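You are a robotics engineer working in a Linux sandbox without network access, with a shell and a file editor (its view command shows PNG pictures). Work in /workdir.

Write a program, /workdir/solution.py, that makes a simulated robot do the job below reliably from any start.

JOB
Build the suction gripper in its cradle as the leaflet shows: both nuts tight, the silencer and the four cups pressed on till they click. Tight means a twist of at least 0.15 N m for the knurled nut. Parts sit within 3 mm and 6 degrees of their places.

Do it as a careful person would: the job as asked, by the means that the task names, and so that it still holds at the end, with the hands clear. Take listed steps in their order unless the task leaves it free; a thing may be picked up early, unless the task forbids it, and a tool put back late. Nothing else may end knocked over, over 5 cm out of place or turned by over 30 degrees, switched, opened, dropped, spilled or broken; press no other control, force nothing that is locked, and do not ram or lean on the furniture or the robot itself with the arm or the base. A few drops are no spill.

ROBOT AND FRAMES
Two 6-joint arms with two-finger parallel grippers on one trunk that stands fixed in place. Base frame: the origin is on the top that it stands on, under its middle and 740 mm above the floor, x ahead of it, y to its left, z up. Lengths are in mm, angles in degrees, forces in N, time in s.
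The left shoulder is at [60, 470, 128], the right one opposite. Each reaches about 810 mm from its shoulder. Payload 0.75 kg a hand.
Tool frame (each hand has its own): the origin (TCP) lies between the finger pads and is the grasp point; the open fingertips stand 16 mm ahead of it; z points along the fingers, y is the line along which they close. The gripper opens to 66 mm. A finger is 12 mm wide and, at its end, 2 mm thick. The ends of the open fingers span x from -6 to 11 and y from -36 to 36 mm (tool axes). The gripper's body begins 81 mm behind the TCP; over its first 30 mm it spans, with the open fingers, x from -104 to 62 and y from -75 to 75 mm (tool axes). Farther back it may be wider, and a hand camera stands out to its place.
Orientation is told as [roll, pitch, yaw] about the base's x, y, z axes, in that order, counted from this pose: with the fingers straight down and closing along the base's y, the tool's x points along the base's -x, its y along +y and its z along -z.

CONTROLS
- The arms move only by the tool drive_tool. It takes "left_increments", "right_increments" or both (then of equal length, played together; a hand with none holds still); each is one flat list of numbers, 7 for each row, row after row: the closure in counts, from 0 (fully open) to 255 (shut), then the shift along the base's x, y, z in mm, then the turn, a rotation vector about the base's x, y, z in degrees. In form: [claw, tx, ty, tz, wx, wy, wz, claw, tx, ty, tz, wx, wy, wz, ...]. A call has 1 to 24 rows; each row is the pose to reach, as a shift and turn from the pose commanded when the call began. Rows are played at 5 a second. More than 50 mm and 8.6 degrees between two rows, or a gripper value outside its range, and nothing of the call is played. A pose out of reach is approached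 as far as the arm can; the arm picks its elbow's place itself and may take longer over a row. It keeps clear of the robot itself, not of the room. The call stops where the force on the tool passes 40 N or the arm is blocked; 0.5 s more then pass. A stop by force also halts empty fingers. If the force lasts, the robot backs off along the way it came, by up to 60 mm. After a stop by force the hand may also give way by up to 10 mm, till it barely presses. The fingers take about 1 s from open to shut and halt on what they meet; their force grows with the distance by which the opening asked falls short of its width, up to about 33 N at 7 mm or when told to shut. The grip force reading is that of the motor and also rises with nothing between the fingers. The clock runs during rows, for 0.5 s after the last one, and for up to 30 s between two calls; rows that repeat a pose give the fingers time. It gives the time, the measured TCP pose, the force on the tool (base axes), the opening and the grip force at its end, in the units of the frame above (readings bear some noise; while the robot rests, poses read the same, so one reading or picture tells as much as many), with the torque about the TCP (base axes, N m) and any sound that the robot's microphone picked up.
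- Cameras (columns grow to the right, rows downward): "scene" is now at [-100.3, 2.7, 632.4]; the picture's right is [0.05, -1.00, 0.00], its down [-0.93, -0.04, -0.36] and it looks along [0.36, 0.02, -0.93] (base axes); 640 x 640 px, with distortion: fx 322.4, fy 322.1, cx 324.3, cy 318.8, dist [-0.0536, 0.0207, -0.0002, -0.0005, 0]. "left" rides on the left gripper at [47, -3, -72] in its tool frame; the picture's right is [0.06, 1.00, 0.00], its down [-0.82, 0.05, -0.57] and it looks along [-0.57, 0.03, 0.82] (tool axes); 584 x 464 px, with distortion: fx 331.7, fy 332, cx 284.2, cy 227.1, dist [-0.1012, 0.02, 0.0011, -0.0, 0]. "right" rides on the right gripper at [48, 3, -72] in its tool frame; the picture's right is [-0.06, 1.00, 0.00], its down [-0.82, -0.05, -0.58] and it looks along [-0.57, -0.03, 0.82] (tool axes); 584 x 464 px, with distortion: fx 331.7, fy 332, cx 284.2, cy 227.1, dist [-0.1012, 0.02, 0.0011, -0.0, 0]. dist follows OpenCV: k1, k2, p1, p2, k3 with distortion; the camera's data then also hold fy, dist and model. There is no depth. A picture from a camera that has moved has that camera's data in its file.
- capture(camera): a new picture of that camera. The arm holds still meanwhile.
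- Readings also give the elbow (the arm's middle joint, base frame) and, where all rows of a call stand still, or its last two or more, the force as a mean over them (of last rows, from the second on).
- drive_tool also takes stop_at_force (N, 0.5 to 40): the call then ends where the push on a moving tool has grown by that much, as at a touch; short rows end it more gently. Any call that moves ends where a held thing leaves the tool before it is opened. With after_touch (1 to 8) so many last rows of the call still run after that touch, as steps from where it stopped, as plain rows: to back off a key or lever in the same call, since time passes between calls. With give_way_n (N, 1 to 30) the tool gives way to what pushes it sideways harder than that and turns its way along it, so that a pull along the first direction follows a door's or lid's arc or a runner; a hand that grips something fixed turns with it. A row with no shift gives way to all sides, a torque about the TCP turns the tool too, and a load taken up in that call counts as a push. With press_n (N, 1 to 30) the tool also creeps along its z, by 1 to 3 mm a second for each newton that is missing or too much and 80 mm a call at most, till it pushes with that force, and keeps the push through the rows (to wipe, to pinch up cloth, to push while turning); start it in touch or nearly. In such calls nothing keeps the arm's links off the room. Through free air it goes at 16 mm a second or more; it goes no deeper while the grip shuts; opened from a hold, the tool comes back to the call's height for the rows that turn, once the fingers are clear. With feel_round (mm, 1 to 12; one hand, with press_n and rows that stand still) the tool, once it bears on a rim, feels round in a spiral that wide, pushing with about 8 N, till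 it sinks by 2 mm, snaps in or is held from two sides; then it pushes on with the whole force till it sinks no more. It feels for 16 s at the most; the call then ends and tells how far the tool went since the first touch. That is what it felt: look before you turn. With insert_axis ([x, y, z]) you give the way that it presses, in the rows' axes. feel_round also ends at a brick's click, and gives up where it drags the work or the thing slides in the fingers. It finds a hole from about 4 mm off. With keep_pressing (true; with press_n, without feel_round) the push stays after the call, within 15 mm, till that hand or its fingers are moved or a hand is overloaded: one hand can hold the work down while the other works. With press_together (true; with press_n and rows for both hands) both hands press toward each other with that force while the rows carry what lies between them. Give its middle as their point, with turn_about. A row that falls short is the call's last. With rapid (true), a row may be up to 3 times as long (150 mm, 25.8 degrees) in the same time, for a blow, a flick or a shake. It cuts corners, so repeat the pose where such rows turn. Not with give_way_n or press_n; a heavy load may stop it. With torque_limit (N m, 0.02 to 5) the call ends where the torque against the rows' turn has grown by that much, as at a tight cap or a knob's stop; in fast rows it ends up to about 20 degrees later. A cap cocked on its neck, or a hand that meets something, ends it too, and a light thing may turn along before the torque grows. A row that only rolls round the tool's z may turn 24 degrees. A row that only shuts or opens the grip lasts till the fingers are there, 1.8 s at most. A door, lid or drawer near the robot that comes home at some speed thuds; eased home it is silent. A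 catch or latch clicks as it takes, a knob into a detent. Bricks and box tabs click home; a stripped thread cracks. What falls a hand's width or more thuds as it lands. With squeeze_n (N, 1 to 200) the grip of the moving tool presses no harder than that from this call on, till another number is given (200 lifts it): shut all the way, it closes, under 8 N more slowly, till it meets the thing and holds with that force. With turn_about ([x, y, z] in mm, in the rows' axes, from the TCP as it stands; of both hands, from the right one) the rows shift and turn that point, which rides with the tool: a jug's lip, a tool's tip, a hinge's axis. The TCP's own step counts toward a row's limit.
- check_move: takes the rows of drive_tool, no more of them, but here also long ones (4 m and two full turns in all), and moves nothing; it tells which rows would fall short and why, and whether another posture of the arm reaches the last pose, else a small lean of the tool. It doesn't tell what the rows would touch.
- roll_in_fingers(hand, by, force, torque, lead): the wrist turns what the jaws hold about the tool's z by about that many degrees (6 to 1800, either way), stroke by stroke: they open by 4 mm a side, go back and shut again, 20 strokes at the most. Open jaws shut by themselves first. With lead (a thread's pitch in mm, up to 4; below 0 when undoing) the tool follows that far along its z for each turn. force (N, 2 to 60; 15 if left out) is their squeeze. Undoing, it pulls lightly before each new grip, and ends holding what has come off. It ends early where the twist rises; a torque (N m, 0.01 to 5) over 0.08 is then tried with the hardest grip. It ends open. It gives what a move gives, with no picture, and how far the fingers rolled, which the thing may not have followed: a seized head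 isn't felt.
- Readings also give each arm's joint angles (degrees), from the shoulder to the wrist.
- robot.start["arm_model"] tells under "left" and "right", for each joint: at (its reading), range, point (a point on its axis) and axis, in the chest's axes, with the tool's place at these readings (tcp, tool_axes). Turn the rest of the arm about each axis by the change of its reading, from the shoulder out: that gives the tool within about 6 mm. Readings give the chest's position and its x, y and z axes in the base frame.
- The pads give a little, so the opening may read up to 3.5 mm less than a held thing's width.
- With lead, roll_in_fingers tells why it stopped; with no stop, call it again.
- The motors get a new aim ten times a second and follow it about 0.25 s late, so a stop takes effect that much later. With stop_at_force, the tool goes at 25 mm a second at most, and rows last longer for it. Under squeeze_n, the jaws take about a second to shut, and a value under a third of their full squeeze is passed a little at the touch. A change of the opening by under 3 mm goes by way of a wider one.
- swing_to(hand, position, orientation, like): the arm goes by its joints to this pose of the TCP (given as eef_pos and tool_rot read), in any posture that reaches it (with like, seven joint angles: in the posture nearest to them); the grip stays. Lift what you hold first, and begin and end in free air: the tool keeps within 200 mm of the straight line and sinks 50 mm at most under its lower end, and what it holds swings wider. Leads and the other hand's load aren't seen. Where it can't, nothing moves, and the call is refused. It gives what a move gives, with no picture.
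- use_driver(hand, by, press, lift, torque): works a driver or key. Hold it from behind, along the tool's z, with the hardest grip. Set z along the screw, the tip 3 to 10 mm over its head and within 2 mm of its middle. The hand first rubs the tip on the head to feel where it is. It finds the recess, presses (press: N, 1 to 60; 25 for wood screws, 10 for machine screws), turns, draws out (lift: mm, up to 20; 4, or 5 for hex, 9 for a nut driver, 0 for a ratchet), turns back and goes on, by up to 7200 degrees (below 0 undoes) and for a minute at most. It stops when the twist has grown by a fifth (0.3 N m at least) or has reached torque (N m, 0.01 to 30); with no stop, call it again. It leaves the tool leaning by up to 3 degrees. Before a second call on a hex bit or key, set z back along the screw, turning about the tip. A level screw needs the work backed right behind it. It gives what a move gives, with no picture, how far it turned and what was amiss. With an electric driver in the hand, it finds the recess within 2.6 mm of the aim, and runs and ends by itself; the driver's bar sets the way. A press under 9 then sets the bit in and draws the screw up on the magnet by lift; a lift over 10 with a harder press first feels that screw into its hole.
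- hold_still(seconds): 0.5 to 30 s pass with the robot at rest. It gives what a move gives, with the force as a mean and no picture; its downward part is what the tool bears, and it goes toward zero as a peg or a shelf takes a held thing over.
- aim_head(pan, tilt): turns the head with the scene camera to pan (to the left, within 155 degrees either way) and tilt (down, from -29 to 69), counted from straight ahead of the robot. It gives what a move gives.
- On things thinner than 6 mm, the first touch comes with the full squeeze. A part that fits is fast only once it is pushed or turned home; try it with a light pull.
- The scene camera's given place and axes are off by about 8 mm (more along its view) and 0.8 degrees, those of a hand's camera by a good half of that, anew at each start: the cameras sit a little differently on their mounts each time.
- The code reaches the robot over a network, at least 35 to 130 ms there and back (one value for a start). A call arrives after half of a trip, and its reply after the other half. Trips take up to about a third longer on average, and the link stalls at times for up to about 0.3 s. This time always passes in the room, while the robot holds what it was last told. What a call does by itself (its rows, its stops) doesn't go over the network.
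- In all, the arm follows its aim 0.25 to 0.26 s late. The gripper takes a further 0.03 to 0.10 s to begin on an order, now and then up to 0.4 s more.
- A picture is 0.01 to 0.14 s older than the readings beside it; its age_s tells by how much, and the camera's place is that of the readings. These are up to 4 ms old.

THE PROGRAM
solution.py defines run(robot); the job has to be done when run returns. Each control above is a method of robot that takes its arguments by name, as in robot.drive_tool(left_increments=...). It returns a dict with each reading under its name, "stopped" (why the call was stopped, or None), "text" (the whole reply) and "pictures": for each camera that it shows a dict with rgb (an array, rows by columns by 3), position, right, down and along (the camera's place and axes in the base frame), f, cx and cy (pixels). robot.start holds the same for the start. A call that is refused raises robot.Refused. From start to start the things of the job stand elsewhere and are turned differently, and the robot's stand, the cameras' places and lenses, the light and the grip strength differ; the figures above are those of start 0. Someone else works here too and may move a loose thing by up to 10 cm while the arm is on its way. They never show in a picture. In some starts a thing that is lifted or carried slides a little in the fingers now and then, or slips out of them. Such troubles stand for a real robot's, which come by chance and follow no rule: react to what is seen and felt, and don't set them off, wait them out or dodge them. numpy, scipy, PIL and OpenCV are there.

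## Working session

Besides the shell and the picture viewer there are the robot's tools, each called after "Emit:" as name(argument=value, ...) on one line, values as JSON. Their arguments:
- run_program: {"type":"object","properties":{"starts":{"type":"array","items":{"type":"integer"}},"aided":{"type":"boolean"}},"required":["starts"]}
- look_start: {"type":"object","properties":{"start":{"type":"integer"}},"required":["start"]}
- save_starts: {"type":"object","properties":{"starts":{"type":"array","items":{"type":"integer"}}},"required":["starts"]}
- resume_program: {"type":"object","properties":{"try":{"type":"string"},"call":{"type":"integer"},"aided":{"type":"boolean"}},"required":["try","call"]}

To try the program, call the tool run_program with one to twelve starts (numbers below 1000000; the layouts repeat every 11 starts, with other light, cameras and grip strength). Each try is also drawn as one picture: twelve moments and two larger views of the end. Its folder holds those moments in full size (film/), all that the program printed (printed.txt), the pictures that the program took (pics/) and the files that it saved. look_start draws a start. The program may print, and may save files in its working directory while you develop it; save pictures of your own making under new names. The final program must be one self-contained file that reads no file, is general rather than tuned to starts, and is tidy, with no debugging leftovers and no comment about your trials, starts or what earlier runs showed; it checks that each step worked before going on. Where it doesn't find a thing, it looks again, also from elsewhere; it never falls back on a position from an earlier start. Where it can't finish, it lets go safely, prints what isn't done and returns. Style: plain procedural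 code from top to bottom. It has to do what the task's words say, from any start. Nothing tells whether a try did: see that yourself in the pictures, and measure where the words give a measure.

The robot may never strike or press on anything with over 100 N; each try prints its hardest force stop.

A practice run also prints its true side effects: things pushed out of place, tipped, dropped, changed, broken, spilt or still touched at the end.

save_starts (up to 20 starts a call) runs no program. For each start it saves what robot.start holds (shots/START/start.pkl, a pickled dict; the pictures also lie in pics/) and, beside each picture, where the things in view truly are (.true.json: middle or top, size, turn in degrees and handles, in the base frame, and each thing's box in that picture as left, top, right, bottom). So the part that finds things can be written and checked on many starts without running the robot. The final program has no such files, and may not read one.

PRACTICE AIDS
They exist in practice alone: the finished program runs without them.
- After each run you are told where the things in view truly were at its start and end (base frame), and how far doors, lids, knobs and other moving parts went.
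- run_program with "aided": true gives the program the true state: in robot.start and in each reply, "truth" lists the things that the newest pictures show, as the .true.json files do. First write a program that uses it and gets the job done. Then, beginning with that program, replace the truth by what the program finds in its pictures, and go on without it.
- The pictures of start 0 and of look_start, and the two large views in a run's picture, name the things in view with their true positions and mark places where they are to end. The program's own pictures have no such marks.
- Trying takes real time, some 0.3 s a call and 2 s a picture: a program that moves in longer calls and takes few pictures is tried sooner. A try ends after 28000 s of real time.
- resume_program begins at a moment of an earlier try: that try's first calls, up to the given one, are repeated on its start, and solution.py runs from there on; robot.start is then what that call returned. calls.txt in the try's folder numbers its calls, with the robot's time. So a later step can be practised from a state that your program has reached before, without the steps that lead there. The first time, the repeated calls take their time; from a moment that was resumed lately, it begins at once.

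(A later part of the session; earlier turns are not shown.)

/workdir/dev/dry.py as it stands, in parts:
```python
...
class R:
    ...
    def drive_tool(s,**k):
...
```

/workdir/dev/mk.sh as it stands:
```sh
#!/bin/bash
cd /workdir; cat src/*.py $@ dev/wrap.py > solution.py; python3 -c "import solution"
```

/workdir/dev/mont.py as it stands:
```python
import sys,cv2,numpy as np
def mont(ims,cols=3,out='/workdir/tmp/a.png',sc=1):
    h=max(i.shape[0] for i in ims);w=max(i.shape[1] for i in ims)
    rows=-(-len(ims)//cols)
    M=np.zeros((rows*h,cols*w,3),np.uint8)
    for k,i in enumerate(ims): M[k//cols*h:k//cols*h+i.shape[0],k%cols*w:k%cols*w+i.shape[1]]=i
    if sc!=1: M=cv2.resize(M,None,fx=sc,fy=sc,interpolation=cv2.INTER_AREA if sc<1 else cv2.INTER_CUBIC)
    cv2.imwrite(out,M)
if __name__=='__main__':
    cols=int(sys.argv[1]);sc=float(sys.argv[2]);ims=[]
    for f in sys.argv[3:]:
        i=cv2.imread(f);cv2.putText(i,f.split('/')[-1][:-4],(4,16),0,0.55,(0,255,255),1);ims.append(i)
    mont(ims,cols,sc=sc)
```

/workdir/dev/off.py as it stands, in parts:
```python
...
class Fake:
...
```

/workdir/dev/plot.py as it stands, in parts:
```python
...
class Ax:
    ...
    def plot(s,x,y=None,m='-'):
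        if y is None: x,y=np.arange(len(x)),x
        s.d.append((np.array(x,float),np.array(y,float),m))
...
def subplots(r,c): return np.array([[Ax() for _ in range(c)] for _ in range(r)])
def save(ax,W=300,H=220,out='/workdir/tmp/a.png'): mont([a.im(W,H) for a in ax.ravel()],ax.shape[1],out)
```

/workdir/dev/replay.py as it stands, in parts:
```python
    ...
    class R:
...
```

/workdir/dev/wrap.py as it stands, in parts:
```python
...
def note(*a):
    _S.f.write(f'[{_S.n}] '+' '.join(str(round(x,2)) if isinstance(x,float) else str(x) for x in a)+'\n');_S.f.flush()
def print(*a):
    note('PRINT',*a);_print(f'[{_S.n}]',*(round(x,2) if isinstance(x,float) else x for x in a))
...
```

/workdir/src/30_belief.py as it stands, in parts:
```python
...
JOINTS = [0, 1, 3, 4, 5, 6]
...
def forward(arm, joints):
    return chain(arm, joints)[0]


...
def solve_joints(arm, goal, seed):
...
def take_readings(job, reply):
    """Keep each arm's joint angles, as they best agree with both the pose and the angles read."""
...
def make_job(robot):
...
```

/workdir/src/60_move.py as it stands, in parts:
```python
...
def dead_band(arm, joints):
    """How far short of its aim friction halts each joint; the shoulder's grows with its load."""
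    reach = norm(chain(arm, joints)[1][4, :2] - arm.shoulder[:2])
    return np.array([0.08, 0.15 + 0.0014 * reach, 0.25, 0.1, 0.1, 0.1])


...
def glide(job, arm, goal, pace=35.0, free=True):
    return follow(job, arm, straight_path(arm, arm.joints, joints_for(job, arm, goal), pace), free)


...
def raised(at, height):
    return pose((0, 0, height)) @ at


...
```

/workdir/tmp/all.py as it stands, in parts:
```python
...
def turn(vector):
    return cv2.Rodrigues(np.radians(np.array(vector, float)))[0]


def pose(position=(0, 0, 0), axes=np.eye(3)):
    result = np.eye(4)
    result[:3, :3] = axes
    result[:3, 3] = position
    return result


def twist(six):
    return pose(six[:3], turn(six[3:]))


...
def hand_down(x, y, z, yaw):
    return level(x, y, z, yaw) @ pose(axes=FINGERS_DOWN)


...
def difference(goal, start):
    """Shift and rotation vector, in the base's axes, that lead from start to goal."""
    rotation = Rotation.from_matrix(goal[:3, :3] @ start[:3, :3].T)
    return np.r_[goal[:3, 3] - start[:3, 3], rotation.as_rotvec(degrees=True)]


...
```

Emit:
run_program(starts=[7,0], aided=true)

```text
start 7: the program crashed; ended at 846 s after 310 calls; force stops 0; side effects: none; picture: runs/011_start7/film.png
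truly, at the start (base frame, mm): gripper body middle [19.0, 223.0, 27.0], turned -67.0 degrees; retaining plate middle [145.0, 290.0, 19.0], turned -76.0 degrees; cup stem middle [1.0, -149.0, 30.0], turned -72.0 degrees; cup stem middle [15.0, -192.0, 30.0], turned -72.0 degrees; cup stem middle [29.0, -235.0, 30.0], turned -72.0 degrees; cup stem middle [43.0, -277.0, 30.0], turned -72.0 degrees; suction cup middle [132.0, -136.0, 20.0], turned -95.0 degrees; suction cup middle [128.0, -184.0, 20.0], turned -95.0 degrees; suction cup middle [124.0, -232.0, 20.0], turned -95.0 degrees; suction cup middle [119.0, -280.0, 20.0], turned -95.0 degrees; knurled nut middle [208.0, -145.0, 10.0], turned -62.0 degrees; knurled nut middle [205.0, -193.0, 10.0], turned -83.0 degrees; exhaust silencer middle [227.0, -292.0, 15.0], turned -69.0 degrees; black antistatic tote middle [500.0, 480.0, 28.0], turned -92.0 degrees; price list book middle [500.0, -370.0, 8.0], turned -96.0 degrees; plate rest middle [145.0, 290.0, 8.0], turned 14.0 degrees
truly, at the end (base frame, mm): gripper body middle [135.0, 50.0, 39.0], turned -90.0 degrees; retaining plate middle [135.0, 49.0, 55.0], turned -90.0 degrees; cup stem middle [153.0, 118.0, 66.0], turned -91.0 degrees; cup stem middle [118.0, 118.0, 66.0], turned -82.0 degrees; cup stem middle [153.0, -18.0, 66.0], turned -92.0 degrees; cup stem middle [118.0, -18.0, 66.0], turned -82.0 degrees; suction cup middle [132.0, -136.0, 20.0], turned -95.0 degrees; suction cup middle [128.0, -184.0, 20.0], turned -95.0 degrees; suction cup middle [124.0, -232.0, 20.0], turned -95.0 degrees; suction cup middle [119.0, -280.0, 20.0], turned -95.0 degrees; knurled nut middle [135.0, 80.0, 73.0], turned -22.0 degrees; knurled nut middle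 [135.0, 20.0, 71.0], turned 176.0 degrees; exhaust silencer middle [227.0, -292.0, 15.0], turned -69.0 degrees; leaflet middle [365.0, -17.0, 133.0], turned -87.0 degrees; cup holder middle [126.0, -208.0, 7.0], turned -95.0 degrees; black antistatic tote middle [500.0, 480.0, 28.0], turned -92.0 degrees
, 175.3]
right_elbow: [87.9, -268.9, 357.0]
chest position: [0.0, -0.0, 128.0]
chest axes: [[1.0, 0.0, 0.0], [0.0, 1.0, 0.0], [0.0, 0.0, 1.0]]
head pan, tilt: [7.1, 68.8]
fingers rolled: 352.0
strokes: 7
[308] time_s: 842.9
left_eef_pos: [330.6, 465.7, 225.1]
left_tool_rot: [0.1, -1.2, 3.5]
left_wrist_force: [0.3, 0.7, -0.2]
left_ft_torque: [-0.02, 0.01, 0.01]
left_width: 64.3
left_grasp_force: 0.1
left_joint angles: [1.0, -17.5, 0.0, 108.9, -0.2, 87.4, 4.5]
left_elbow: [27.1, 471.0, 432.0]
right_eef_pos: [133.5, 22.1, 82.1]
right_tool_rot: [0.4, 0.7, -93.6]
right_wrist_force: [-0.5, 5.2, 4.1]
right_ft_torque: [-0.26, 0.01, 0.05]
right_width: 23.2
right_grasp_force: 16.1
right_joint angles: [81.6, 30.7, 0.0, 73.6, -0.3, 75.0, 175.3]
right_elbow: [90.1, -268.2, 356.0]
chest position: [0.0, -0.0, 128.0]
chest axes: [[1.0, 0.0, 0.0], [0.0, 1.0, 0.0], [0.0, 0.0, 1.0]]
head pan, tilt: [7.1, 68.8]
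fingers rolled: 135.0
strokes: 5
stopped: the arm has no room for the strokes
calls 310 robot s 845.9 real s 1425
Traceback (most recent call last):
  File "solution.py", line 1168, in run
    try: _run(_Proxy(robot))
         ~~~~^^^^^^^^^^^^^^^
  File "solution.py", line 1096, in run
    build(job)
    ~~~~~^^^^^
  File "solution.py", line 1077, in build
    fit_part(job, kind, next(thing for thing in job.things if thing.kind == carrier), seats)
    ~~~~~~~~^^^^^^^^^^^^^^^^^^^^^^^^^^^^^^^^^^^^^^^^^^^^^^^^^^^^^^^^^^^^^^^^^^^^^^^^^^^^^^^^
  File "solution.py", line 1164, in fit_part
    note('STEP',kind);return _fit_part(job,kind,*a)
                             ~~~~~~~~~^^^^^^^^^^^^^
  File "solution.py", line 1070, in fit_part
    let_go(job, arm, carrier, seat)
    ~~~~~~^^^^^^^^^^^^^^^^^^^^^^^^^
  File "solution.py", line 1031, in let_go
    glide(job, arm, within_reach(arm, raised(where(job, arm), 40)), 10)
    ~~~~~^^^^^^^^^^^^^^^^^^^^^^^^^^^^^^^^^^^^^^^^^^^^^^^^^^^^^^^^^^^^^^
  File "solution.py", line 832, in glide
    return follow(job, arm, straight_path(arm, arm.joints, joints_for(job, arm, goal), pace), free)
                                                           ~~~~~~~~~~^^^^^^^^^^^^^^^^
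  File "solution.py", line 794, in joints_for
    raise Trouble("a pose is out of the arm's reach")
<run_path>.Trouble: a pose is out of the arm's reach

start 0: the program crashed; ended at 392 s after 215 calls; force stops 0; side effects: none; picture: runs/011_start0/film.png
truly, at the start (base frame, mm): gripper body middle [256.0, -176.0, 27.0], turned 102.0 degrees; retaining plate middle [143.0, -211.0, 19.0], turned 94.0 degrees; cup stem middle [266.0, 143.0, 30.0], turned 116.0 degrees; cup stem middle [246.0, 184.0, 30.0], turned 116.0 degrees; cup stem middle [227.0, 224.0, 30.0], turned 116.0 degrees; cup stem middle [208.0, 265.0, 30.0], turned 116.0 degrees; suction cup middle [143.0, 191.0, 20.0], turned 93.0 degrees; suction cup middle [141.0, 239.0, 20.0], turned 93.0 degrees; suction cup middle [138.0, 287.0, 20.0], turned 93.0 degrees; suction cup middle [135.0, 334.0, 20.0], turned 93.0 degrees; knurled nut middle [-15.0, 96.0, 10.0], turned 123.0 degrees; knurled nut middle [22.0, 206.0, 10.0], turned 111.0 degrees; exhaust silencer middle [7.0, 263.0, 15.0], turned 98.0 degrees; cup holder middle [139.0, 263.0, 7.0], turned 93.0 degrees; stem holder middle [237.0, 204.0, 8.0], turned 116.0 degrees; plate rest middle [143.0, -211.0, 8.0], turned -176.0 degrees
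truly, at the end (base frame, mm): gripper body middle [115.0, 0.0, 39.0], turned 90.0 degrees; retaining plate middle [115.0, 0.0, 55.0], turned 90.0 degrees; cup stem middle [132.0, -68.0, 66.0], turned 77.0 degrees; cup stem middle [97.0, -68.0, 66.0], turned 88.0 degrees; cup stem middle [132.0, 68.0, 66.0], turned 92.0 degrees; cup stem middle [97.0, 68.0, 66.0], turned 84.0 degrees; suction cup middle [143.0, 191.0, 20.0], turned 93.0 degrees; suction cup middle [141.0, 239.0, 20.0], turned 93.0 degrees; suction cup middle [138.0, 287.0, 20.0], turned 93.0 degrees; suction cup middle [135.0, 334.0, 20.0], turned 93.0 degrees; knurled nut middle [-15.0, 96.0, 10.0], turned 123.0 degrees; knurled nut middle [22.0, 206.0, 10.0], turned 111.0 degrees; exhaust silencer middle [7.0, 263.0, 15.0], turned 98.0 degrees; leaflet middle [-191.0, 15.0, 133.0], turned 84.0 degrees; cup holder middle [139.0, 263.0, 7.0], turned 93.0 degrees; stem holder middle [236.0, 205.0, 8.0], turned 116.0 degrees
[39] body sank 2.88
[40] left 0.27
[77] stem sank 1.42
[78] left 0.17
[105] stem sank 3.04
[106] left -1.64
[131] stem sank 2.16
[132] left -1.59
[158] stem sank 2.27
[159] left -1.4
[194] plate sank 4.81
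[196] left -1.38
calls 215 robot s 391.5 real s 531
Traceback (most recent call last):
  File "solution.py", line 1168, in run
    try: _run(_Proxy(robot))
         ~~~~^^^^^^^^^^^^^^^
  File "solution.py", line 1096, in run
    build(job)
    ~~~~~^^^^^
  File "solution.py", line 1077, in build
    fit_part(job, kind, next(thing for thing in job.things if thing.kind == carrier), seats)
    ~~~~~~~~^^^^^^^^^^^^^^^^^^^^^^^^^^^^^^^^^^^^^^^^^^^^^^^^^^^^^^^^^^^^^^^^^^^^^^^^^^^^^^^^
  File "solution.py", line 1164, in fit_part
    note('STEP',kind);return _fit_part(job,kind,*a)
                             ~~~~~~~~~^^^^^^^^^^^^^
  File "solution.py", line 1048, in fit_part
    fetch(job, arm, thing, lean)
    ~~~~~^^^^^^^^^^^^^^^^^^^^^^^
  File "solution.py", line 977, in fetch
    settle(job, arm, joints_for(job, arm, grip), [0.7, 0.7, 0.7, 0.6, 0.6, 1])
    ~~~~~~^^^^^^^^^^^^^^^^^^^^^^^^^^^^^^^^^^^^^^^^^^^^^^^^^^^^^^^^^^^^^^^^^^^^
  File "solution.py", line 1160, in settle
    n=_S.n;r=_settle(job,arm,target,tolerance,point);note('SETTLE',_S.n-n,jacobian(arm,arm.joints,point)@(target-arm.joints));return r
             ~~~~~~~^^^^^^^^^^^^^^^^^^^^^^^^^^^^^^^^
  File "solution.py", line 847, in settle
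    follow(job, arm, np.array([arm.joints, arm.joints + min(plans, key=lambda plan: plan[0])[1]]))
    ~~~~~~^^^^^^^^^^^^^^^^^^^^^^^^^^^^^^^^^^^^^^^^^^^^^^^^^^^^^^^^^^^^^^^^^^^^^^^^^^^^^^^^^^^^^^^^
  File "solution.py", line 821, in follow
    reply = play(job, arm, aims + aims[-1:] * 2 + [path[-1]])
  File "solution.py", line 780, in play
    reply = job.robot.drive_tool(**{f"{arm.side}_increments": rows}, **options)
  File "solution.py", line 1119, in _call
    try: o=getattr(s._r,name)(**k)
           ~~~~~~~~~~~~~~~~~~^^^^^
Refused: row 1 steps farther than a row can; nothing moved
```

```bash
cd /workdir; grep -a "^\[" runs/011_start0/notes.txt | sed 's#/follow/play##;s#build/fit_part/fit_part/##' | awk -F'[][]' '($2>=205)' | cut -c1-200; echo; grep -a "^\[" runs/011_start7/notes.txt | sed 's#/follow/play##;s#build/fit_part/fit_part##' | awk -F'[][]' '($2>=245&&$2<=280)||$2>=303' | grep -v "PRINT time\|settle/" | cut -c1-240; grep -h SETTLE runs/011_start*/notes.txt | awk '{printf "%s ",$3}'; tail -8 runs/011_start7/calls.txt
```

```text
[205]     fetch/travel/glide l [127.0, 225.8, 175.6] [-3.9, -0.5, -115.8] F [-0.6, 1.4, -1.7] w 66.0 0.0  
[206]     fetch/travel/glide l [-1.7, 107.7, 126.8] [-0.6, -3.6, 133.1] F [1.4, 6.0, -0.6] w 66.0 0.0  
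[207]     fetch/travel/glide l [-13.2, 97.8, 122.7] [-0.4, -3.5, 124.6] F [-0.5, -0.7, -2.0] w 66.0 0.0  
[208]     fetch/travel/glide l [-14.7, 98.2, 110.7] [-0.2, -1.5, 124.6] F [-0.4, -5.9, 0.4] w 66.0 0.1  
[209] SEE arm ok 0.88 [ 0.36 -0.21  0.06 -0.91 -1.18 -0.49] [ 3.99 -1.93  2.03  0.44 -0.05 -0.41] 0.1s
[209] SEE nut ok 0.90 at [-13.    95.83  -0.01] yaw -0.0 tilt 0.0 moved [ 1.9   1.47 -0.01  0.01  0.    0.  ] slot [-5.    5.83 -0.01  0.01  0.    0.  ] ERR [ 2.   -0.17 -0.01] t0 0.1s
[210]     fetch/glide l [-12.9, 99.4, 89.4] [-1.6, 0.6, -175.6] F [0.3, -0.5, 4.1] w 38.0 0.1  
[211]     fetch/glide l [-12.9, 99.5, 89.3] [-1.6, 0.6, -175.6] F [-0.3, -0.9, 3.3] w 38.0 0.0  
[212] SEE arm ok 0.79 [ 0.37 -0.24  0.02 -0.91 -1.2  -0.49] [ 3.99 -1.92  2.03  0.44 -0.05 -0.41] 0.1s
[212] SEE nut ok 0.88 at [-12.67  95.49  -0.02] yaw -0.0 tilt 0.0 moved [ 0.34 -0.33 -0.01  0.    0.    0.  ] slot [-4.67  5.49 -0.02  0.01  0.    0.  ] ERR [ 2.34 -0.51 -0.02] t0 0.1s
[213]     fetch/glide l [-12.6, 101.0, 82.9] [-2.5, 0.9, -174.1] F [-0.4, -1.1, 3.1] w 38.0 0.2  
[214]     fetch/glide l [-12.6, 101.1, 82.7] [-2.5, 0.9, -174.1] F [0.0, -0.1, 2.4] w 38.0 0.1  
[215] REFUSED drive_tool row 1 steps farther than a row can; nothing moved
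[215] Traceback (most recent call last):

[245]     /fetch/glide r [206.1, -141.8, 24.4] [-0.8, -1.4, 49.9] F [0.5, -0.4, 1.0] w 38.1 0.1  
[247] SETTLE 2 [ 0.09  0.49  0.06 -0.14  0.16 -0.03]
[248] SEE nut ok 0.84 at [ 205.21 -143.91   -0.  ] yaw -0.0 tilt 0.0 moved [ 0.01 -0.    0.01 -0.01  0.    0.  ] slot [ 11.21 -15.91  -0.     0.     0.01   0.  ] ERR [-2.79  1.09 -0.  ] t0 0.1s
[249]     /fetch/set_fingers/play r [206.9, -141.6, 24.7] [-0.6, -1.5, 50.0] F [-0.5, -0.1, 0.8] w 22.4 32.6  
[250]     /fetch/glide r [206.4, -142.1, 37.4] [-0.5, -1.2, 49.9] F [-0.6, -3.6, -2.9] w 22.4 32.8  
[251]     /fetch/glide r [209.2, -140.0, 93.2] [-1.0, -1.4, 49.8] F [2.5, 3.6, -2.3] w 22.4 33.2  
[252] SEE nut ok 0.72 at [ 207.49 -142.46   68.66] yaw 51.0 tilt 0.7 moved [ 0.13 -0.05  0.08 -0.43  0.3  -0.  ] slot [ 0.13 -0.13  0.08 -0.04  0.52  0.  ] ERR [-2.47  0.66 -0.34] t0 0.3s
[253]     /present/travel/glide r [209.4, -140.1, 136.2] [-0.9, -1.4, 49.8] F [-0.8, -2.8, -2.8] w 22.4 33.1  
[254]     /present/travel/glide r [134.4, 85.4, 125.6] [-0.8, -0.5, 80.5] F [1.2, 15.9, 2.9] w 22.4 33.2  
[255]     /present/travel/glide r [131.9, 83.3, 113.4] [-1.0, -1.5, 80.6] F [-1.2, -10.1, -2.8] w 22.4 33.2  
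[256] SEE nut ok 0.80 at [131.86  80.35  88.9 ] yaw 82.4 tilt 0.4 moved [-0.02 -0.    0.01 -0.05  0.11  0.  ] slot [ 0.13 -0.12  0.08  0.07  0.58  0.  ] ERR [-2.1   0.41 -1.1 ] t0 0.1s
[256] SEE body MISS 0.00 at [132.39  50.09  12.02] yaw 89.9 tilt 0.1 moved [0. 0. 0. 0. 0. 0.] slot [ 0.06  0.03 -0.02 -0.17  0.1  -0.08] ERR [-2.65 -0.91  0.52] t0 0.0s
[257]     /present r [131.8, 81.8, 94.0] [-1.3, -2.5, 80.7] F [1.4, 15.3, 1.3] w 22.4 32.8  
[258]     /present r [131.7, 84.2, 93.5] [-1.2, -2.6, 80.7] F [0.5, 10.3, 0.8] w 22.4 33.0  
[264] SETTLE 6 [-0.04 -0.31  0.99  0.03  0.14  0.07]
[265] SEE nut ok 0.79 at [132.48  80.77  66.52] yaw 82.4 tilt 0.4 moved [-0.   -0.02  0.02 -0.04  0.03  0.  ] slot [ 0.12 -0.12  0.11  0.09  0.63  0.  ] ERR [-2.56  0.72  0.52] t1 0.1s
[266]     /present r [132.6, 83.1, 88.7] [-1.3, -1.9, 80.7] F [-1.7, -6.6, -1.1] w 22.4 33.2  
[266] PRINT nut sank -0.19
[267]      r [133.4, 82.6, 91.1] [1.0, 1.0, -92.6] F [0.8, 5.1, 1.6] w 55.9 0.0 {'hand': 'right', 'by': 1080, 'lead': 1, 'torque': 0.25} {'fingers rolled': 357.0, 'strokes': 7}
[268]      r [132.8, 82.4, 95.0] [1.4, 0.9, -89.1] F [1.3, 6.5, 3.6] w 23.0 15.8 {'hand': 'right', 'by': 1080, 'lead': 1, 'torque': 0.25} {'stopped': 'the arm has no room for the strokes', 'fingers rolled': 3.0, 'strokes': 3}
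[269]     /let_go/play r [132.9, 83.0, 94.1] [1.4, 1.1, -89.5] F [1.0, 10.9, 5.4] w 22.7 30.8  
[270]     /let_go/set_fingers/play r [133.3, 83.2, 93.7] [1.4, 1.2, -89.4] F [1.6, 10.5, 2.0] w 34.3 0.1  
[271]     /let_go/glide r [133.4, 84.4, 130.5] [1.4, 1.0, -90.3] F [0.3, -0.9, -1.8] w 34.3 0.0  
[272] SEE nut ok 0.81 at [132.34  79.88  58.29] yaw 89.9 tilt 0.2 moved [-0.05 -0.21  0.28  0.04 -0.09 -0.  ] slot [-0.26  0.03  0.19 -0.09 -0.02  0.  ] ERR [-2.69 -0.12 -4.71] t0 0.1s
[272] STEP nut
[273]     /fetch/travel/glide r [157.3, -0.7, 131.8] [-0.4, 0.4, -6.2] F [1.6, 13.7, 0.6] w 65.9 0.0  
[274]     /fetch/travel/glide r [194.7, -148.9, 136.4] [0.0, 3.0, 141.7] F [2.4, 8.9, 0.3] w 65.9 0.1  
[275]     /fetch/travel/glide r [204.9, -190.0, 135.9] [0.6, 2.9, -178.2] F [1.2, 3.2, 1.1] w 65.9 0.0  
[276]     /fetch/travel/glide r [202.8, -189.0, 112.3] [-0.2, 1.5, -178.2] F [0.2, 2.8, 0.5] w 65.9 0.1  
[277] SEE arm ok 0.89 [-0.46  0.16 -0.06  1.21  0.94 -2.26] [ 2.07 -0.33 -0.32 -0.52  0.01  0.82] 0.1s
[277] SEE nut ok 0.76 at [ 202.08 -191.02   -0.  ] yaw -0.0 tilt 0.0 moved [ 0.08  0.58 -0.    0.    0.    0.  ] slot [ 10.08 -15.02  -0.     0.     0.     0.  ] ERR [-2.92  1.98 -0.  ] t0 0.2s
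[278]     /fetch/glide r [204.5, -190.9, 48.5] [-0.5, 1.3, -178.2] F [0.1, 1.0, -0.1] w 38.1 0.0  
[279] SEE arm ok 0.88 [-0.46  0.16 -0.06  1.2   0.94 -2.26] [ 2.07 -0.33 -0.31 -0.52  0.    0.82] 0.1s
[279] SEE nut ok 0.81 at [ 202.29 -191.08   -0.02] yaw -0.0 tilt 0.0 moved [ 0.2  -0.07 -0.02  0.   -0.   -0.  ] slot [ 10.29 -15.08  -0.02   0.     0.     0.  ] ERR [-2.71  1.92 -0.02] t0 0.1s
[280]     /fetch/glide r [204.0, -189.7, 24.7] [-0.4, 1.1, -178.2] F [-0.4, 0.6, -1.2] w 38.1 0.1  
[303] SETTLE 10 [ 0.26  0.18  0.16 -0.24 -0.16 -0.24]
[304] SEE nut ok 0.74 at [131.95  20.32  67.4 ] yaw 82.2 tilt 0.6 moved [-0.01 -0.   -0.05 -0.09  0.05  0.  ] slot [ 0.06  0.02 -0.45  0.23  0.99  0.  ] ERR [-2.04  1.23 -0.6 ] t2 0.1s
[305]     /present r [132.4, 22.2, 89.2] [-1.1, -2.2, 80.7] F [-1.8, -6.9, -5.5] w 22.7 32.9  
[305] PRINT nut sank 0.22
[306]      r [133.5, 24.1, 90.4] [1.6, 1.4, -74.0] F [-0.3, -1.7, -1.8] w 55.9 0.1 {'hand': 'right', 'by': 1080, 'lead': 1, 'torque': 0.25} {'fingers rolled': 610.0, 'strokes': 8}
[307]      r [132.1, 23.1, 86.5] [1.0, 1.1, -93.1] F [-0.5, -4.7, -0.6] w 55.9 0.1 {'hand': 'right', 'by': 1080, 'lead': 1, 'torque': 0.25} {'fingers rolled': 352.0, 'strokes': 7}
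[308]      r [133.5, 22.1, 82.1] [0.4, 0.7, -93.6] F [-0.5, 5.2, 4.1] w 23.2 16.1 {'hand': 'right', 'by': 1080, 'lead': 1, 'torque': 0.25} {'stopped': 'the arm has no room for the strokes', 'fingers rolled': 135.0, 'strokes': 5}
[309]     /let_go/play r [134.3, 22.7, 82.2] [0.1, 0.9, -93.9] F [0.0, 3.0, 1.7] w 32.4 1.7  
[310]     /let_go/set_fingers/play r [135.7, 22.4, 82.2] [0.2, 0.8, -94.1] F [-0.3, -2.8, 0.1] w 34.3 0.1  
[310] Traceback (most recent call last):
4 2 2 4 1 4 2 0 0 3 2 7  1 1 1 12 1 10 0 13 0 1 1 14 2 6 1 10 303 658.5 s drive_tool
304 658.6 s capture
305 661.4 s drive_tool
306 726.9 s roll_in_fingers
307 792.5 s roll_in_fingers
308 842.9 s roll_in_fingers
309 844.5 s drive_tool
310 845.9 s drive_tool
```

```bash
cd /workdir/dev; cat > m1.py <<'E'
exec(open('/workdir/dev/off.py').read())
def track(run):
    start,log=pickle.load(open(f'/workdir/runs/{run}/log.pkl','rb'));job=make_job(Fake(start));out=[]
    C={a.side:forward(a,a.joints) for a in job.arms}
    for n,(name,k,o) in enumerate(log,1):
        if name=='roll_in_fingers' or isinstance(o,str): break
        if name!='drive_tool': continue
        for a in job.arms:
            if a.side+'_increments' in k:
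                T=C[a.side];R=np.reshape(k[a.side+'_increments'],(-1,7));G=[pose(T[:3,3]+r[1:4],turn(r[4:])@T[:3,:3]) for r in R[-2:]];C[a.side]=G[-1]
                q0=a.joints;take_readings(job,o);out.append((n,a.side,len(R),q0,a.joints,*[solve_joints(a,g,a.joints) for g in G],dead_band(a,a.joints)))
    return out
if __name__=='__main__':
  for n,h,m,q0,q1,pulse,rest,b in track('011_start7'):
    if 290<=n<=303 or 257<=n<=264: print(n,h,m,'pulse',pulse-q0,'moved',q1-q0,'rest-q',rest-q1)
  for n,h,m,q0,q1,pulse,rest,b in track('011_start0'):
    if 177<=n<=192: print(n,h,m,'pulse',pulse-q0,'moved',q1-q0,'rest-q',rest-q1)
E
python3 m1.py; python3 - <<'E'
import pickle
s,L=pickle.load(open('/workdir/runs/011_start0/log.pkl','rb'));print(L[209][2]['text'][-500:]);print([k for k in L[209][2] if k!='truth'])
E
```

```text
ort by 3.0 mm and 8.0 degrees)
right_eef_pos: [327.7, -459.6, 228.5]
right_tool_rot: [2.3, -1.8, 0.2]
right_wrist_force: [-0.9, 0.4, -0.3]
right_ft_torque: [0.01, -0.05, 0.0]
right_width: 64.4
right_grasp_force: 0.1
right_joint angles: [0.5, -18.4, 0.0, 109.1, 2.3, 87.5, 0.2]
right_elbow: [21.9, -470.0, 430.9]
left joints allow a turn about the tool's z of: [100.0, -40.0]
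chest position: [0.0, 0.0, 127.9]
chest axes: [[1.0, 0.0, 0.0], [0.0, 1.0, 0.0], [0.0, 0.0, 1.0]]
head pan, tilt: [2.6, 68.8]
['stopped', 'text', 'time_s', 'left_eef_pos', 'left_tool_rot', 'left_wrist_force', 'left_ft_torque', 'left_width', 'left_grasp_force', 'left_joint angles', 'left_elbow', 'left hand out of reach, approached as far as the arm can', 'right_eef_pos', 'right_tool_rot', 'right_wrist_force', 'right_ft_torque', 'right_width', 'right_grasp_force', 'right_joint angles', 'right_elbow', "left joints allow a turn about the tool's z of", 'chest position', 'chest axes', 'head pan, tilt', 'pictures']Traceback (most recent call last):
  File "/workdir/dev/m1.py", line 14, in <module>
    for n,h,m,q0,q1,pulse,rest,b in track('011_start7'):
        ^^^^^^^^^^^^^^^^^^^^^^^^
ValueError: not enough values to unpack (expected 8, got 7)
```

```bash
cd /workdir/dev; sed -i 's/for r in R\[-2:\]\]/for r in R[[max(-2,-len(R)),-1]]]/' m1.py; python3 m1.py
```

```text
257 right 10 pulse [ 0.12 -3.44  5.84 -0.58 -5.45  0.06] moved [ 0.1  -1.58  6.62 -0.31 -6.    0.19] rest-q [-0.07 -0.99 -0.96 -0.17  0.62 -0.23]
258 right 5 pulse [-0.17  0.59 -1.87 -0.05  0.91 -0.37] moved [ 0.    0.51 -0.83  0.1   0.17 -0.  ] rest-q [-0.09 -0.79 -0.89 -0.25  0.69 -0.27]
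259 right 4 pulse [-0.05 -0.89 -0.38 -0.52  0.58 -0.19] moved [ 0.01 -0.    0.34 -0.09 -0.07  0.  ] rest-q [-0.06 -0.87 -0.99 -0.32  0.66 -0.2 ]
260 right 4 pulse [-0.05 -0.88 -0.93 -0.47  0.58 -0.2 ] moved [-0.01 -0.02 -0.02 -0.   -0.   -0.  ] rest-q [-0.05 -0.86 -0.92 -0.37  0.58 -0.19]
261 right 4 pulse [-0.05 -0.87 -0.93 -0.49  0.58 -0.2 ] moved [-0.   -0.01 -0.11 -0.    0.2  -0.  ] rest-q [-0.05 -0.86 -0.83 -0.39  0.38 -0.19]
262 right 4 pulse [-0.05 -0.87 -0.95 -0.52  0.48 -0.2 ] moved [-0.01 -0.   -0.5  -0.    0.3  -0.  ] rest-q [-0.05 -0.86 -0.44 -0.41  0.19 -0.19]
263 right 4 pulse [-0.05  0.34 -0.56 -0.53  0.23 -0.2 ] moved [ 0.02  0.29  0.08 -0.29 -0.32  0.01] rest-q [-0.08 -0.81 -0.75 -0.14  0.6  -0.21]
264 right 4 pulse [-0.05 -0.85 -0.67  0.03  0.91 -0.19] moved [-0.01  0.    0.2   0.2   0.01 -0.01] rest-q [-0.04 -0.86 -0.87 -0.27  0.79 -0.19]
177 right 3 pulse [ 0.55  0.68 -0.29 -0.58 -0.2   1.  ] moved [ 0.13 -0.01  0.02 -0.18  0.11  0.49] rest-q [ 0.42  0.7  -0.31 -0.4  -0.31  0.51]
178 right 12 pulse [ 0.52 -1.85 -1.57 -0.43  2.93  0.83] moved [ 0.1  -1.88 -0.59 -0.2   2.99  0.2 ] rest-q [ 0.42  0.57 -0.74 -0.25 -0.16  0.65]
179 right 7 pulse [ 0.32 -6.26 -7.15  0.03 12.01  0.29] moved [-0.04 -6.01 -6.38  0.11 12.01  0.02] rest-q [ 0.43  0.27 -0.53 -0.18 -0.09  0.37]
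181 right 6 pulse [ 0.52 -2.22 -4.1  -0.14  5.36  0.31] moved [ 0.05 -1.91 -3.26  0.01  5.28 -0.11] rest-q [ 0.42  0.22 -0.6  -0.24 -0.01  0.52]
182 right 14 pulse [ 10.67  38.91 -49.66   0.11  11.22  14.46] moved [ 10.36  38.32 -48.5    0.08  10.98  14.19] rest-q [ 0.24 -0.22 -0.91 -0.07  0.13  0.17]
184 right 6 pulse [ 0.69 -2.47  2.18 -0.94 -3.49  0.94] moved [ 0.33 -1.21  2.62 -0.57 -3.78  0.31] rest-q [ 0.28 -0.47 -0.68 -0.27  0.39  0.53]
185 right 7 pulse [ 0.38  1.12 -0.28 -0.39  0.56  0.86] moved [ 0.02  0.5   0.31 -0.23  0.02  0.49] rest-q [ 0.28 -0.17 -0.87 -0.07  0.45  0.27]
186 right 4 pulse [ 0.26  0.66 -0.81  0.18  0.55  0.04] moved [ 0.04  0.18 -0.02  0.2   0.01  0.1 ] rest-q [ 0.22 -0.31 -0.81 -0.12  0.45  0.05]
187 right 4 pulse [ 0.26 -0.29 -0.83 -0.14  0.61 -0.23] moved [ 0.03  0.03 -0.08 -0.11  0.09 -0.08] rest-q [ 0.22 -0.32 -0.75 -0.04  0.42 -0.05]
188 right 4 pulse [ 0.26 -0.29 -0.83 -0.14  0.63 -0.18] moved [-0.   -0.01 -0.    0.    0.    0.  ] rest-q [ 0.26 -0.29 -0.83 -0.14  0.52 -0.08]
189 right 4 pulse [ 0.26 -0.29 -0.83 -0.13  0.67 -0.23] moved [ 0.01  0.   -0.   -0.01  0.   -0.02] rest-q [ 0.25 -0.29 -0.83 -0.13  0.57 -0.1 ]
190 right 4 pulse [ 0.26 -0.29 -0.84 -0.13  0.72 -0.23] moved [ 0.01 -0.01 -0.    0.    0.    0.  ] rest-q [ 0.25 -0.28 -0.83 -0.14  0.62 -0.13]
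191 right 4 pulse [ 0.26 -0.29 -0.84 -0.13  0.77 -0.27] moved [-0.   -0.01  0.01 -0.    0.01 -0.  ] rest-q [ 0.26 -0.28 -0.84 -0.13  0.66 -0.16]
192 right 4 pulse [ 0.26 -0.29 -0.84 -0.13  0.79 -0.3 ] moved [-0.   -0.07  0.08 -0.   -0.03 -0.  ] rest-q [ 0.26 -0.23 -0.91 -0.13  0.72 -0.2 ]
```

```bash
cd /workdir; cat > dev/e_noise.py <<'E'
def run(robot):
    job=make_job(robot);data=[];arm=job.arms[0]
    glide(job,arm,hand_down(260,470,150,0))
    Z=lambda **k:[0]+[k.get(a,0.) for a in('x','y','z','a','b','c')]
    for rows in ([Z(z=.01*(-1)**i) for i in range(16)],[Z(z=2*(-1)**i) for i in range(16)],[Z(z=2*(-1)**i)+Z() for i in range(16)],[Z(c=.03)]*30,[Z(y=.1)]*30,[Z(b=.5*(-1)**i) for i in range(16)]):
        rec=[]
        for r in rows:
            o=robot.drive_tool(left_increments=r);take_readings(job,o);rec.append(np.r_[np.array(o['left_joint angles'])[JOINTS],o['left_eef_pos'],o['left_tool_rot']])
        data.append(np.array(rec))
    _pk.dump(data,open('data.pkl','wb'))
    arm.aim=arm.joints
    glide(job,arm,hand_down(60,220,140,-90))
    def chk(x,y,z,yaw,lean=0):
        g=hand_down(x,y,z,yaw)@twist([0,0,0,0,-lean,0]);s=forward(arm,arm.aim);t=_tm.time()
        o=robot.check_move(left_increments=[float(v) for G in (raised(g,100),g) for v in(0,*difference(G,s))])
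        note('CHK',x,y,z,yaw,lean,round(_tm.time()-t,1),o['text'].replace('\n',' | '),list(o))
    for yaw in range(-255,90,30): chk(-15,96,22,yaw)
    for yaw in range(-225,90,30): chk(120,363,34,yaw)
    for yaw in range(-255,90,30): chk(100,0,80,yaw)
    for yaw in range(-255,90,30): chk(100,10,80,yaw)
E
dev/mk.sh dev/e_noise.py
```

```text
(no output)
```

Emit:
run_program(starts=[0], aided=true)

```text
start 0: the program ran to its end; ended at 112 s after 174 calls; force stops 0; side effects: none; picture: runs/012_start0/film.png
truly, at the start (base frame, mm): gripper body middle [256.0, -176.0, 27.0], turned 102.0 degrees; retaining plate middle [143.0, -211.0, 19.0], turned 94.0 degrees; cup stem middle [266.0, 143.0, 30.0], turned 116.0 degrees; cup stem middle [246.0, 184.0, 30.0], turned 116.0 degrees; cup stem middle [227.0, 224.0, 30.0], turned 116.0 degrees; cup stem middle [208.0, 265.0, 30.0], turned 116.0 degrees; suction cup middle [143.0, 191.0, 20.0], turned 93.0 degrees; suction cup middle [141.0, 239.0, 20.0], turned 93.0 degrees; suction cup middle [138.0, 287.0, 20.0], turned 93.0 degrees; suction cup middle [135.0, 334.0, 20.0], turned 93.0 degrees; knurled nut middle [-15.0, 96.0, 10.0], turned 123.0 degrees; knurled nut middle [22.0, 206.0, 10.0], turned 111.0 degrees; exhaust silencer middle [7.0, 263.0, 15.0], turned 98.0 degrees; cup holder middle [139.0, 263.0, 7.0], turned 93.0 degrees; stem holder middle [237.0, 204.0, 8.0], turned 116.0 degrees; plate rest middle [143.0, -211.0, 8.0], turned -176.0 degrees
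truly, at the end (base frame, mm): gripper body middle [256.0, -176.0, 27.0], turned 102.0 degrees; retaining plate middle [143.0, -211.0, 19.0], turned 94.0 degrees; cup stem middle [266.0, 143.0, 30.0], turned 116.0 degrees; cup stem middle [246.0, 184.0, 30.0], turned 116.0 degrees; cup stem middle [227.0, 224.0, 30.0], turned 116.0 degrees; cup stem middle [208.0, 265.0, 30.0], turned 116.0 degrees; knurled nut middle [-15.0, 96.0, 10.0], turned 123.0 degrees; knurled nut middle [22.0, 206.0, 10.0], turned 111.0 degrees; exhaust silencer middle [7.0, 263.0, 15.0], turned 98.0 degrees; cup holder middle [139.0, 263.0, 7.0], turned 93.0 degrees; stem holder middle [237.0, 204.0, 8.0], turned 116.0 degrees; leaflet middle [-191.0, 15.0, 133.0], turned 84.0 degrees; price list book middle [-250.0, 420.0, 8.0], turned 84.0 degrees; plate rest middle [143.0, -211.0, 8.0], turned -176.0 degrees
calls 174 robot s 108.6 real s 123
```

```bash
cd /workdir/dev; python3 - <<'E'
import pickle,numpy as np
from plot import *
d=pickle.load(open('../runs/012_start0/data.pkl','rb'))
ax=subplots(3,6)
for p,D in enumerate(d):
    for j in range(12): ax[0 if j<6 else 1 if j<9 else 2,p].plot(D[:,j]-D[0,j]+j%6*.003,m='-.')
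save(ax,300,220)
E
grep CHK ../runs/012_start0/notes.txt | head -2; grep CHK ../runs/012_start0/notes.txt | sed "s/\['.*//" | cut -c7-190 | head -35
```

```text
[128] CHK -15 96 22 -255 0 0.2 every row is in reach ['stopped', 'text', 'every row is in reach', 'truth', 'pictures']
[129] CHK -15 96 22 -225 0 0.2 every row is in reach ['stopped', 'text', 'every row is in reach', 'truth', 'pictures']
CHK -15 96 22 -255 0 0.2 every row is in reach 
CHK -15 96 22 -225 0 0.2 every row is in reach 
CHK -15 96 22 -195 0 0.3 left hand would fall short: row 2 (row 2: the arm would meet the robot's body; short by 90.0 mm and 0.0 degrees; no clear posture reaches the last pose from he
CHK -15 96 22 -165 0 0.3 left hand would fall short: row 2 (row 2: the arm would meet the robot's body; short by 53.0 mm and 0.0 degrees; no clear posture reaches the last pose from he
CHK -15 96 22 -135 0 0.2 left hand would fall short: row 1, 2 (row 1: the arm would meet the robot's body; short by 31.0 mm and 10.0 degrees; no clear posture reaches the last pose fro
CHK -15 96 22 -105 0 0.2 left hand would fall short: row 1, 2 (row 1: the arm would meet the robot's body; short by 31.0 mm and 3.0 degrees; no clear posture reaches the last pose from
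CHK -15 96 22 -75 0 0.2 left hand would fall short: row 2 (row 2: the arm would meet the robot's body; short by 72.0 mm and 0.0 degrees; no clear posture reaches the last pose from her
CHK -15 96 22 -45 0 0.2 every row is in reach 
CHK -15 96 22 -15 0 0.3 left hand would fall short: row 2 (row 2: the arm would meet the robot's body; short by 95.0 mm and 0.0 degrees; no clear posture reaches the last pose from her
CHK -15 96 22 15 0 0.3 left hand would fall short: row 2 (row 2: the arm would meet the robot's body; short by 67.0 mm and 0.0 degrees; no clear posture reaches the last pose from here
CHK -15 96 22 45 0 0.2 left hand would fall short: row 2 (row 2: the arm would meet the robot's body; short by 21.0 mm and 0.0 degrees; no clear posture reaches the last pose from here
CHK -15 96 22 75 0 0.2 every row is in reach 
CHK 120 363 34 -225 0 0.3 left hand would fall short: row 2 (row 2: the arm would meet the robot's body; short by 53.0 mm and 0.0 degrees; no clear posture reaches the last pose from h
CHK 120 363 34 -195 0 0.3 left hand would fall short: row 2 (row 2: the arm would meet the robot's body; short by 64.0 mm and 0.0 degrees; no clear posture reaches the last pose from h
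CHK 120 363 34 -165 0 0.2 left hand would fall short: row 2 (row 2: the arm would meet the robot's body; short by 64.0 mm and 0.0 degrees; no clear posture reaches the last pose from h
CHK 120 363 34 -135 0 0.3 left hand would fall short: row 2 (row 2: the arm would meet the robot's body; short by 69.0 mm and 0.0 degrees; no clear posture reaches the last pose from h
CHK 120 363 34 -105 0 0.3 left hand would fall short: row 2 (row 2: the arm would meet the robot's body; short by 69.0 mm and 0.0 degrees; no clear posture reaches the last pose from h
CHK 120 363 34 -75 0 0.2 left hand would fall short: row 2 (row 2: the arm would meet the robot's body; short by 34.0 mm and 0.0 degrees; no clear posture reaches the last pose from he
CHK 120 363 34 -45 0 0.3 left hand would fall short: row 2 (row 2: the arm would meet the robot's body; short by 64.0 mm and 0.0 degrees; no clear posture reaches the last pose from he
CHK 120 363 34 -15 0 0.3 left hand would fall short: row 2 (row 2: the arm would meet the robot's body; short by 64.0 mm and 0.0 degrees; no clear posture reaches the last pose from he
CHK 120 363 34 15 0 0.3 left hand would fall short: row 2 (row 2: the arm would meet the robot's body; short by 67.0 mm and 0.0 degrees; no clear posture reaches the last pose from her
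CHK 120 363 34 45 0 0.3 left hand would fall short: row 2 (row 2: the arm would meet the robot's body; short by 67.0 mm and 0.0 degrees; no clear posture reaches the last pose from her
CHK 120 363 34 75 0 0.3 left hand would fall short: row 2 (row 2: the arm would meet the robot's body; short by 61.0 mm and 0.0 degrees; no clear posture reaches the last pose from her
CHK 100 0 80 -255 0 0.2 every row is in reach 
CHK 100 0 80 -225 0 0.2 every row is in reach 
CHK 100 0 80 -195 0 0.2 every row is in reach 
CHK 100 0 80 -165 0 0.2 every row is in reach 
CHK 100 0 80 -135 0 0.2 every row is in reach 
CHK 100 0 80 -105 0 0.2 every row is in reach 
CHK 100 0 80 -75 0 0.2 every row is in reach 
CHK 100 0 80 -45 0 0.2 every row is in reach 
CHK 100 0 80 -15 0 0.2 every row is in reach 
CHK 100 0 80 15 0 0.2 every row is in reach 
CHK 100 0 80 45 0 0.2 every row is in reach 
CHK 100 0 80 75 0 0.2 every row is in reach 
```

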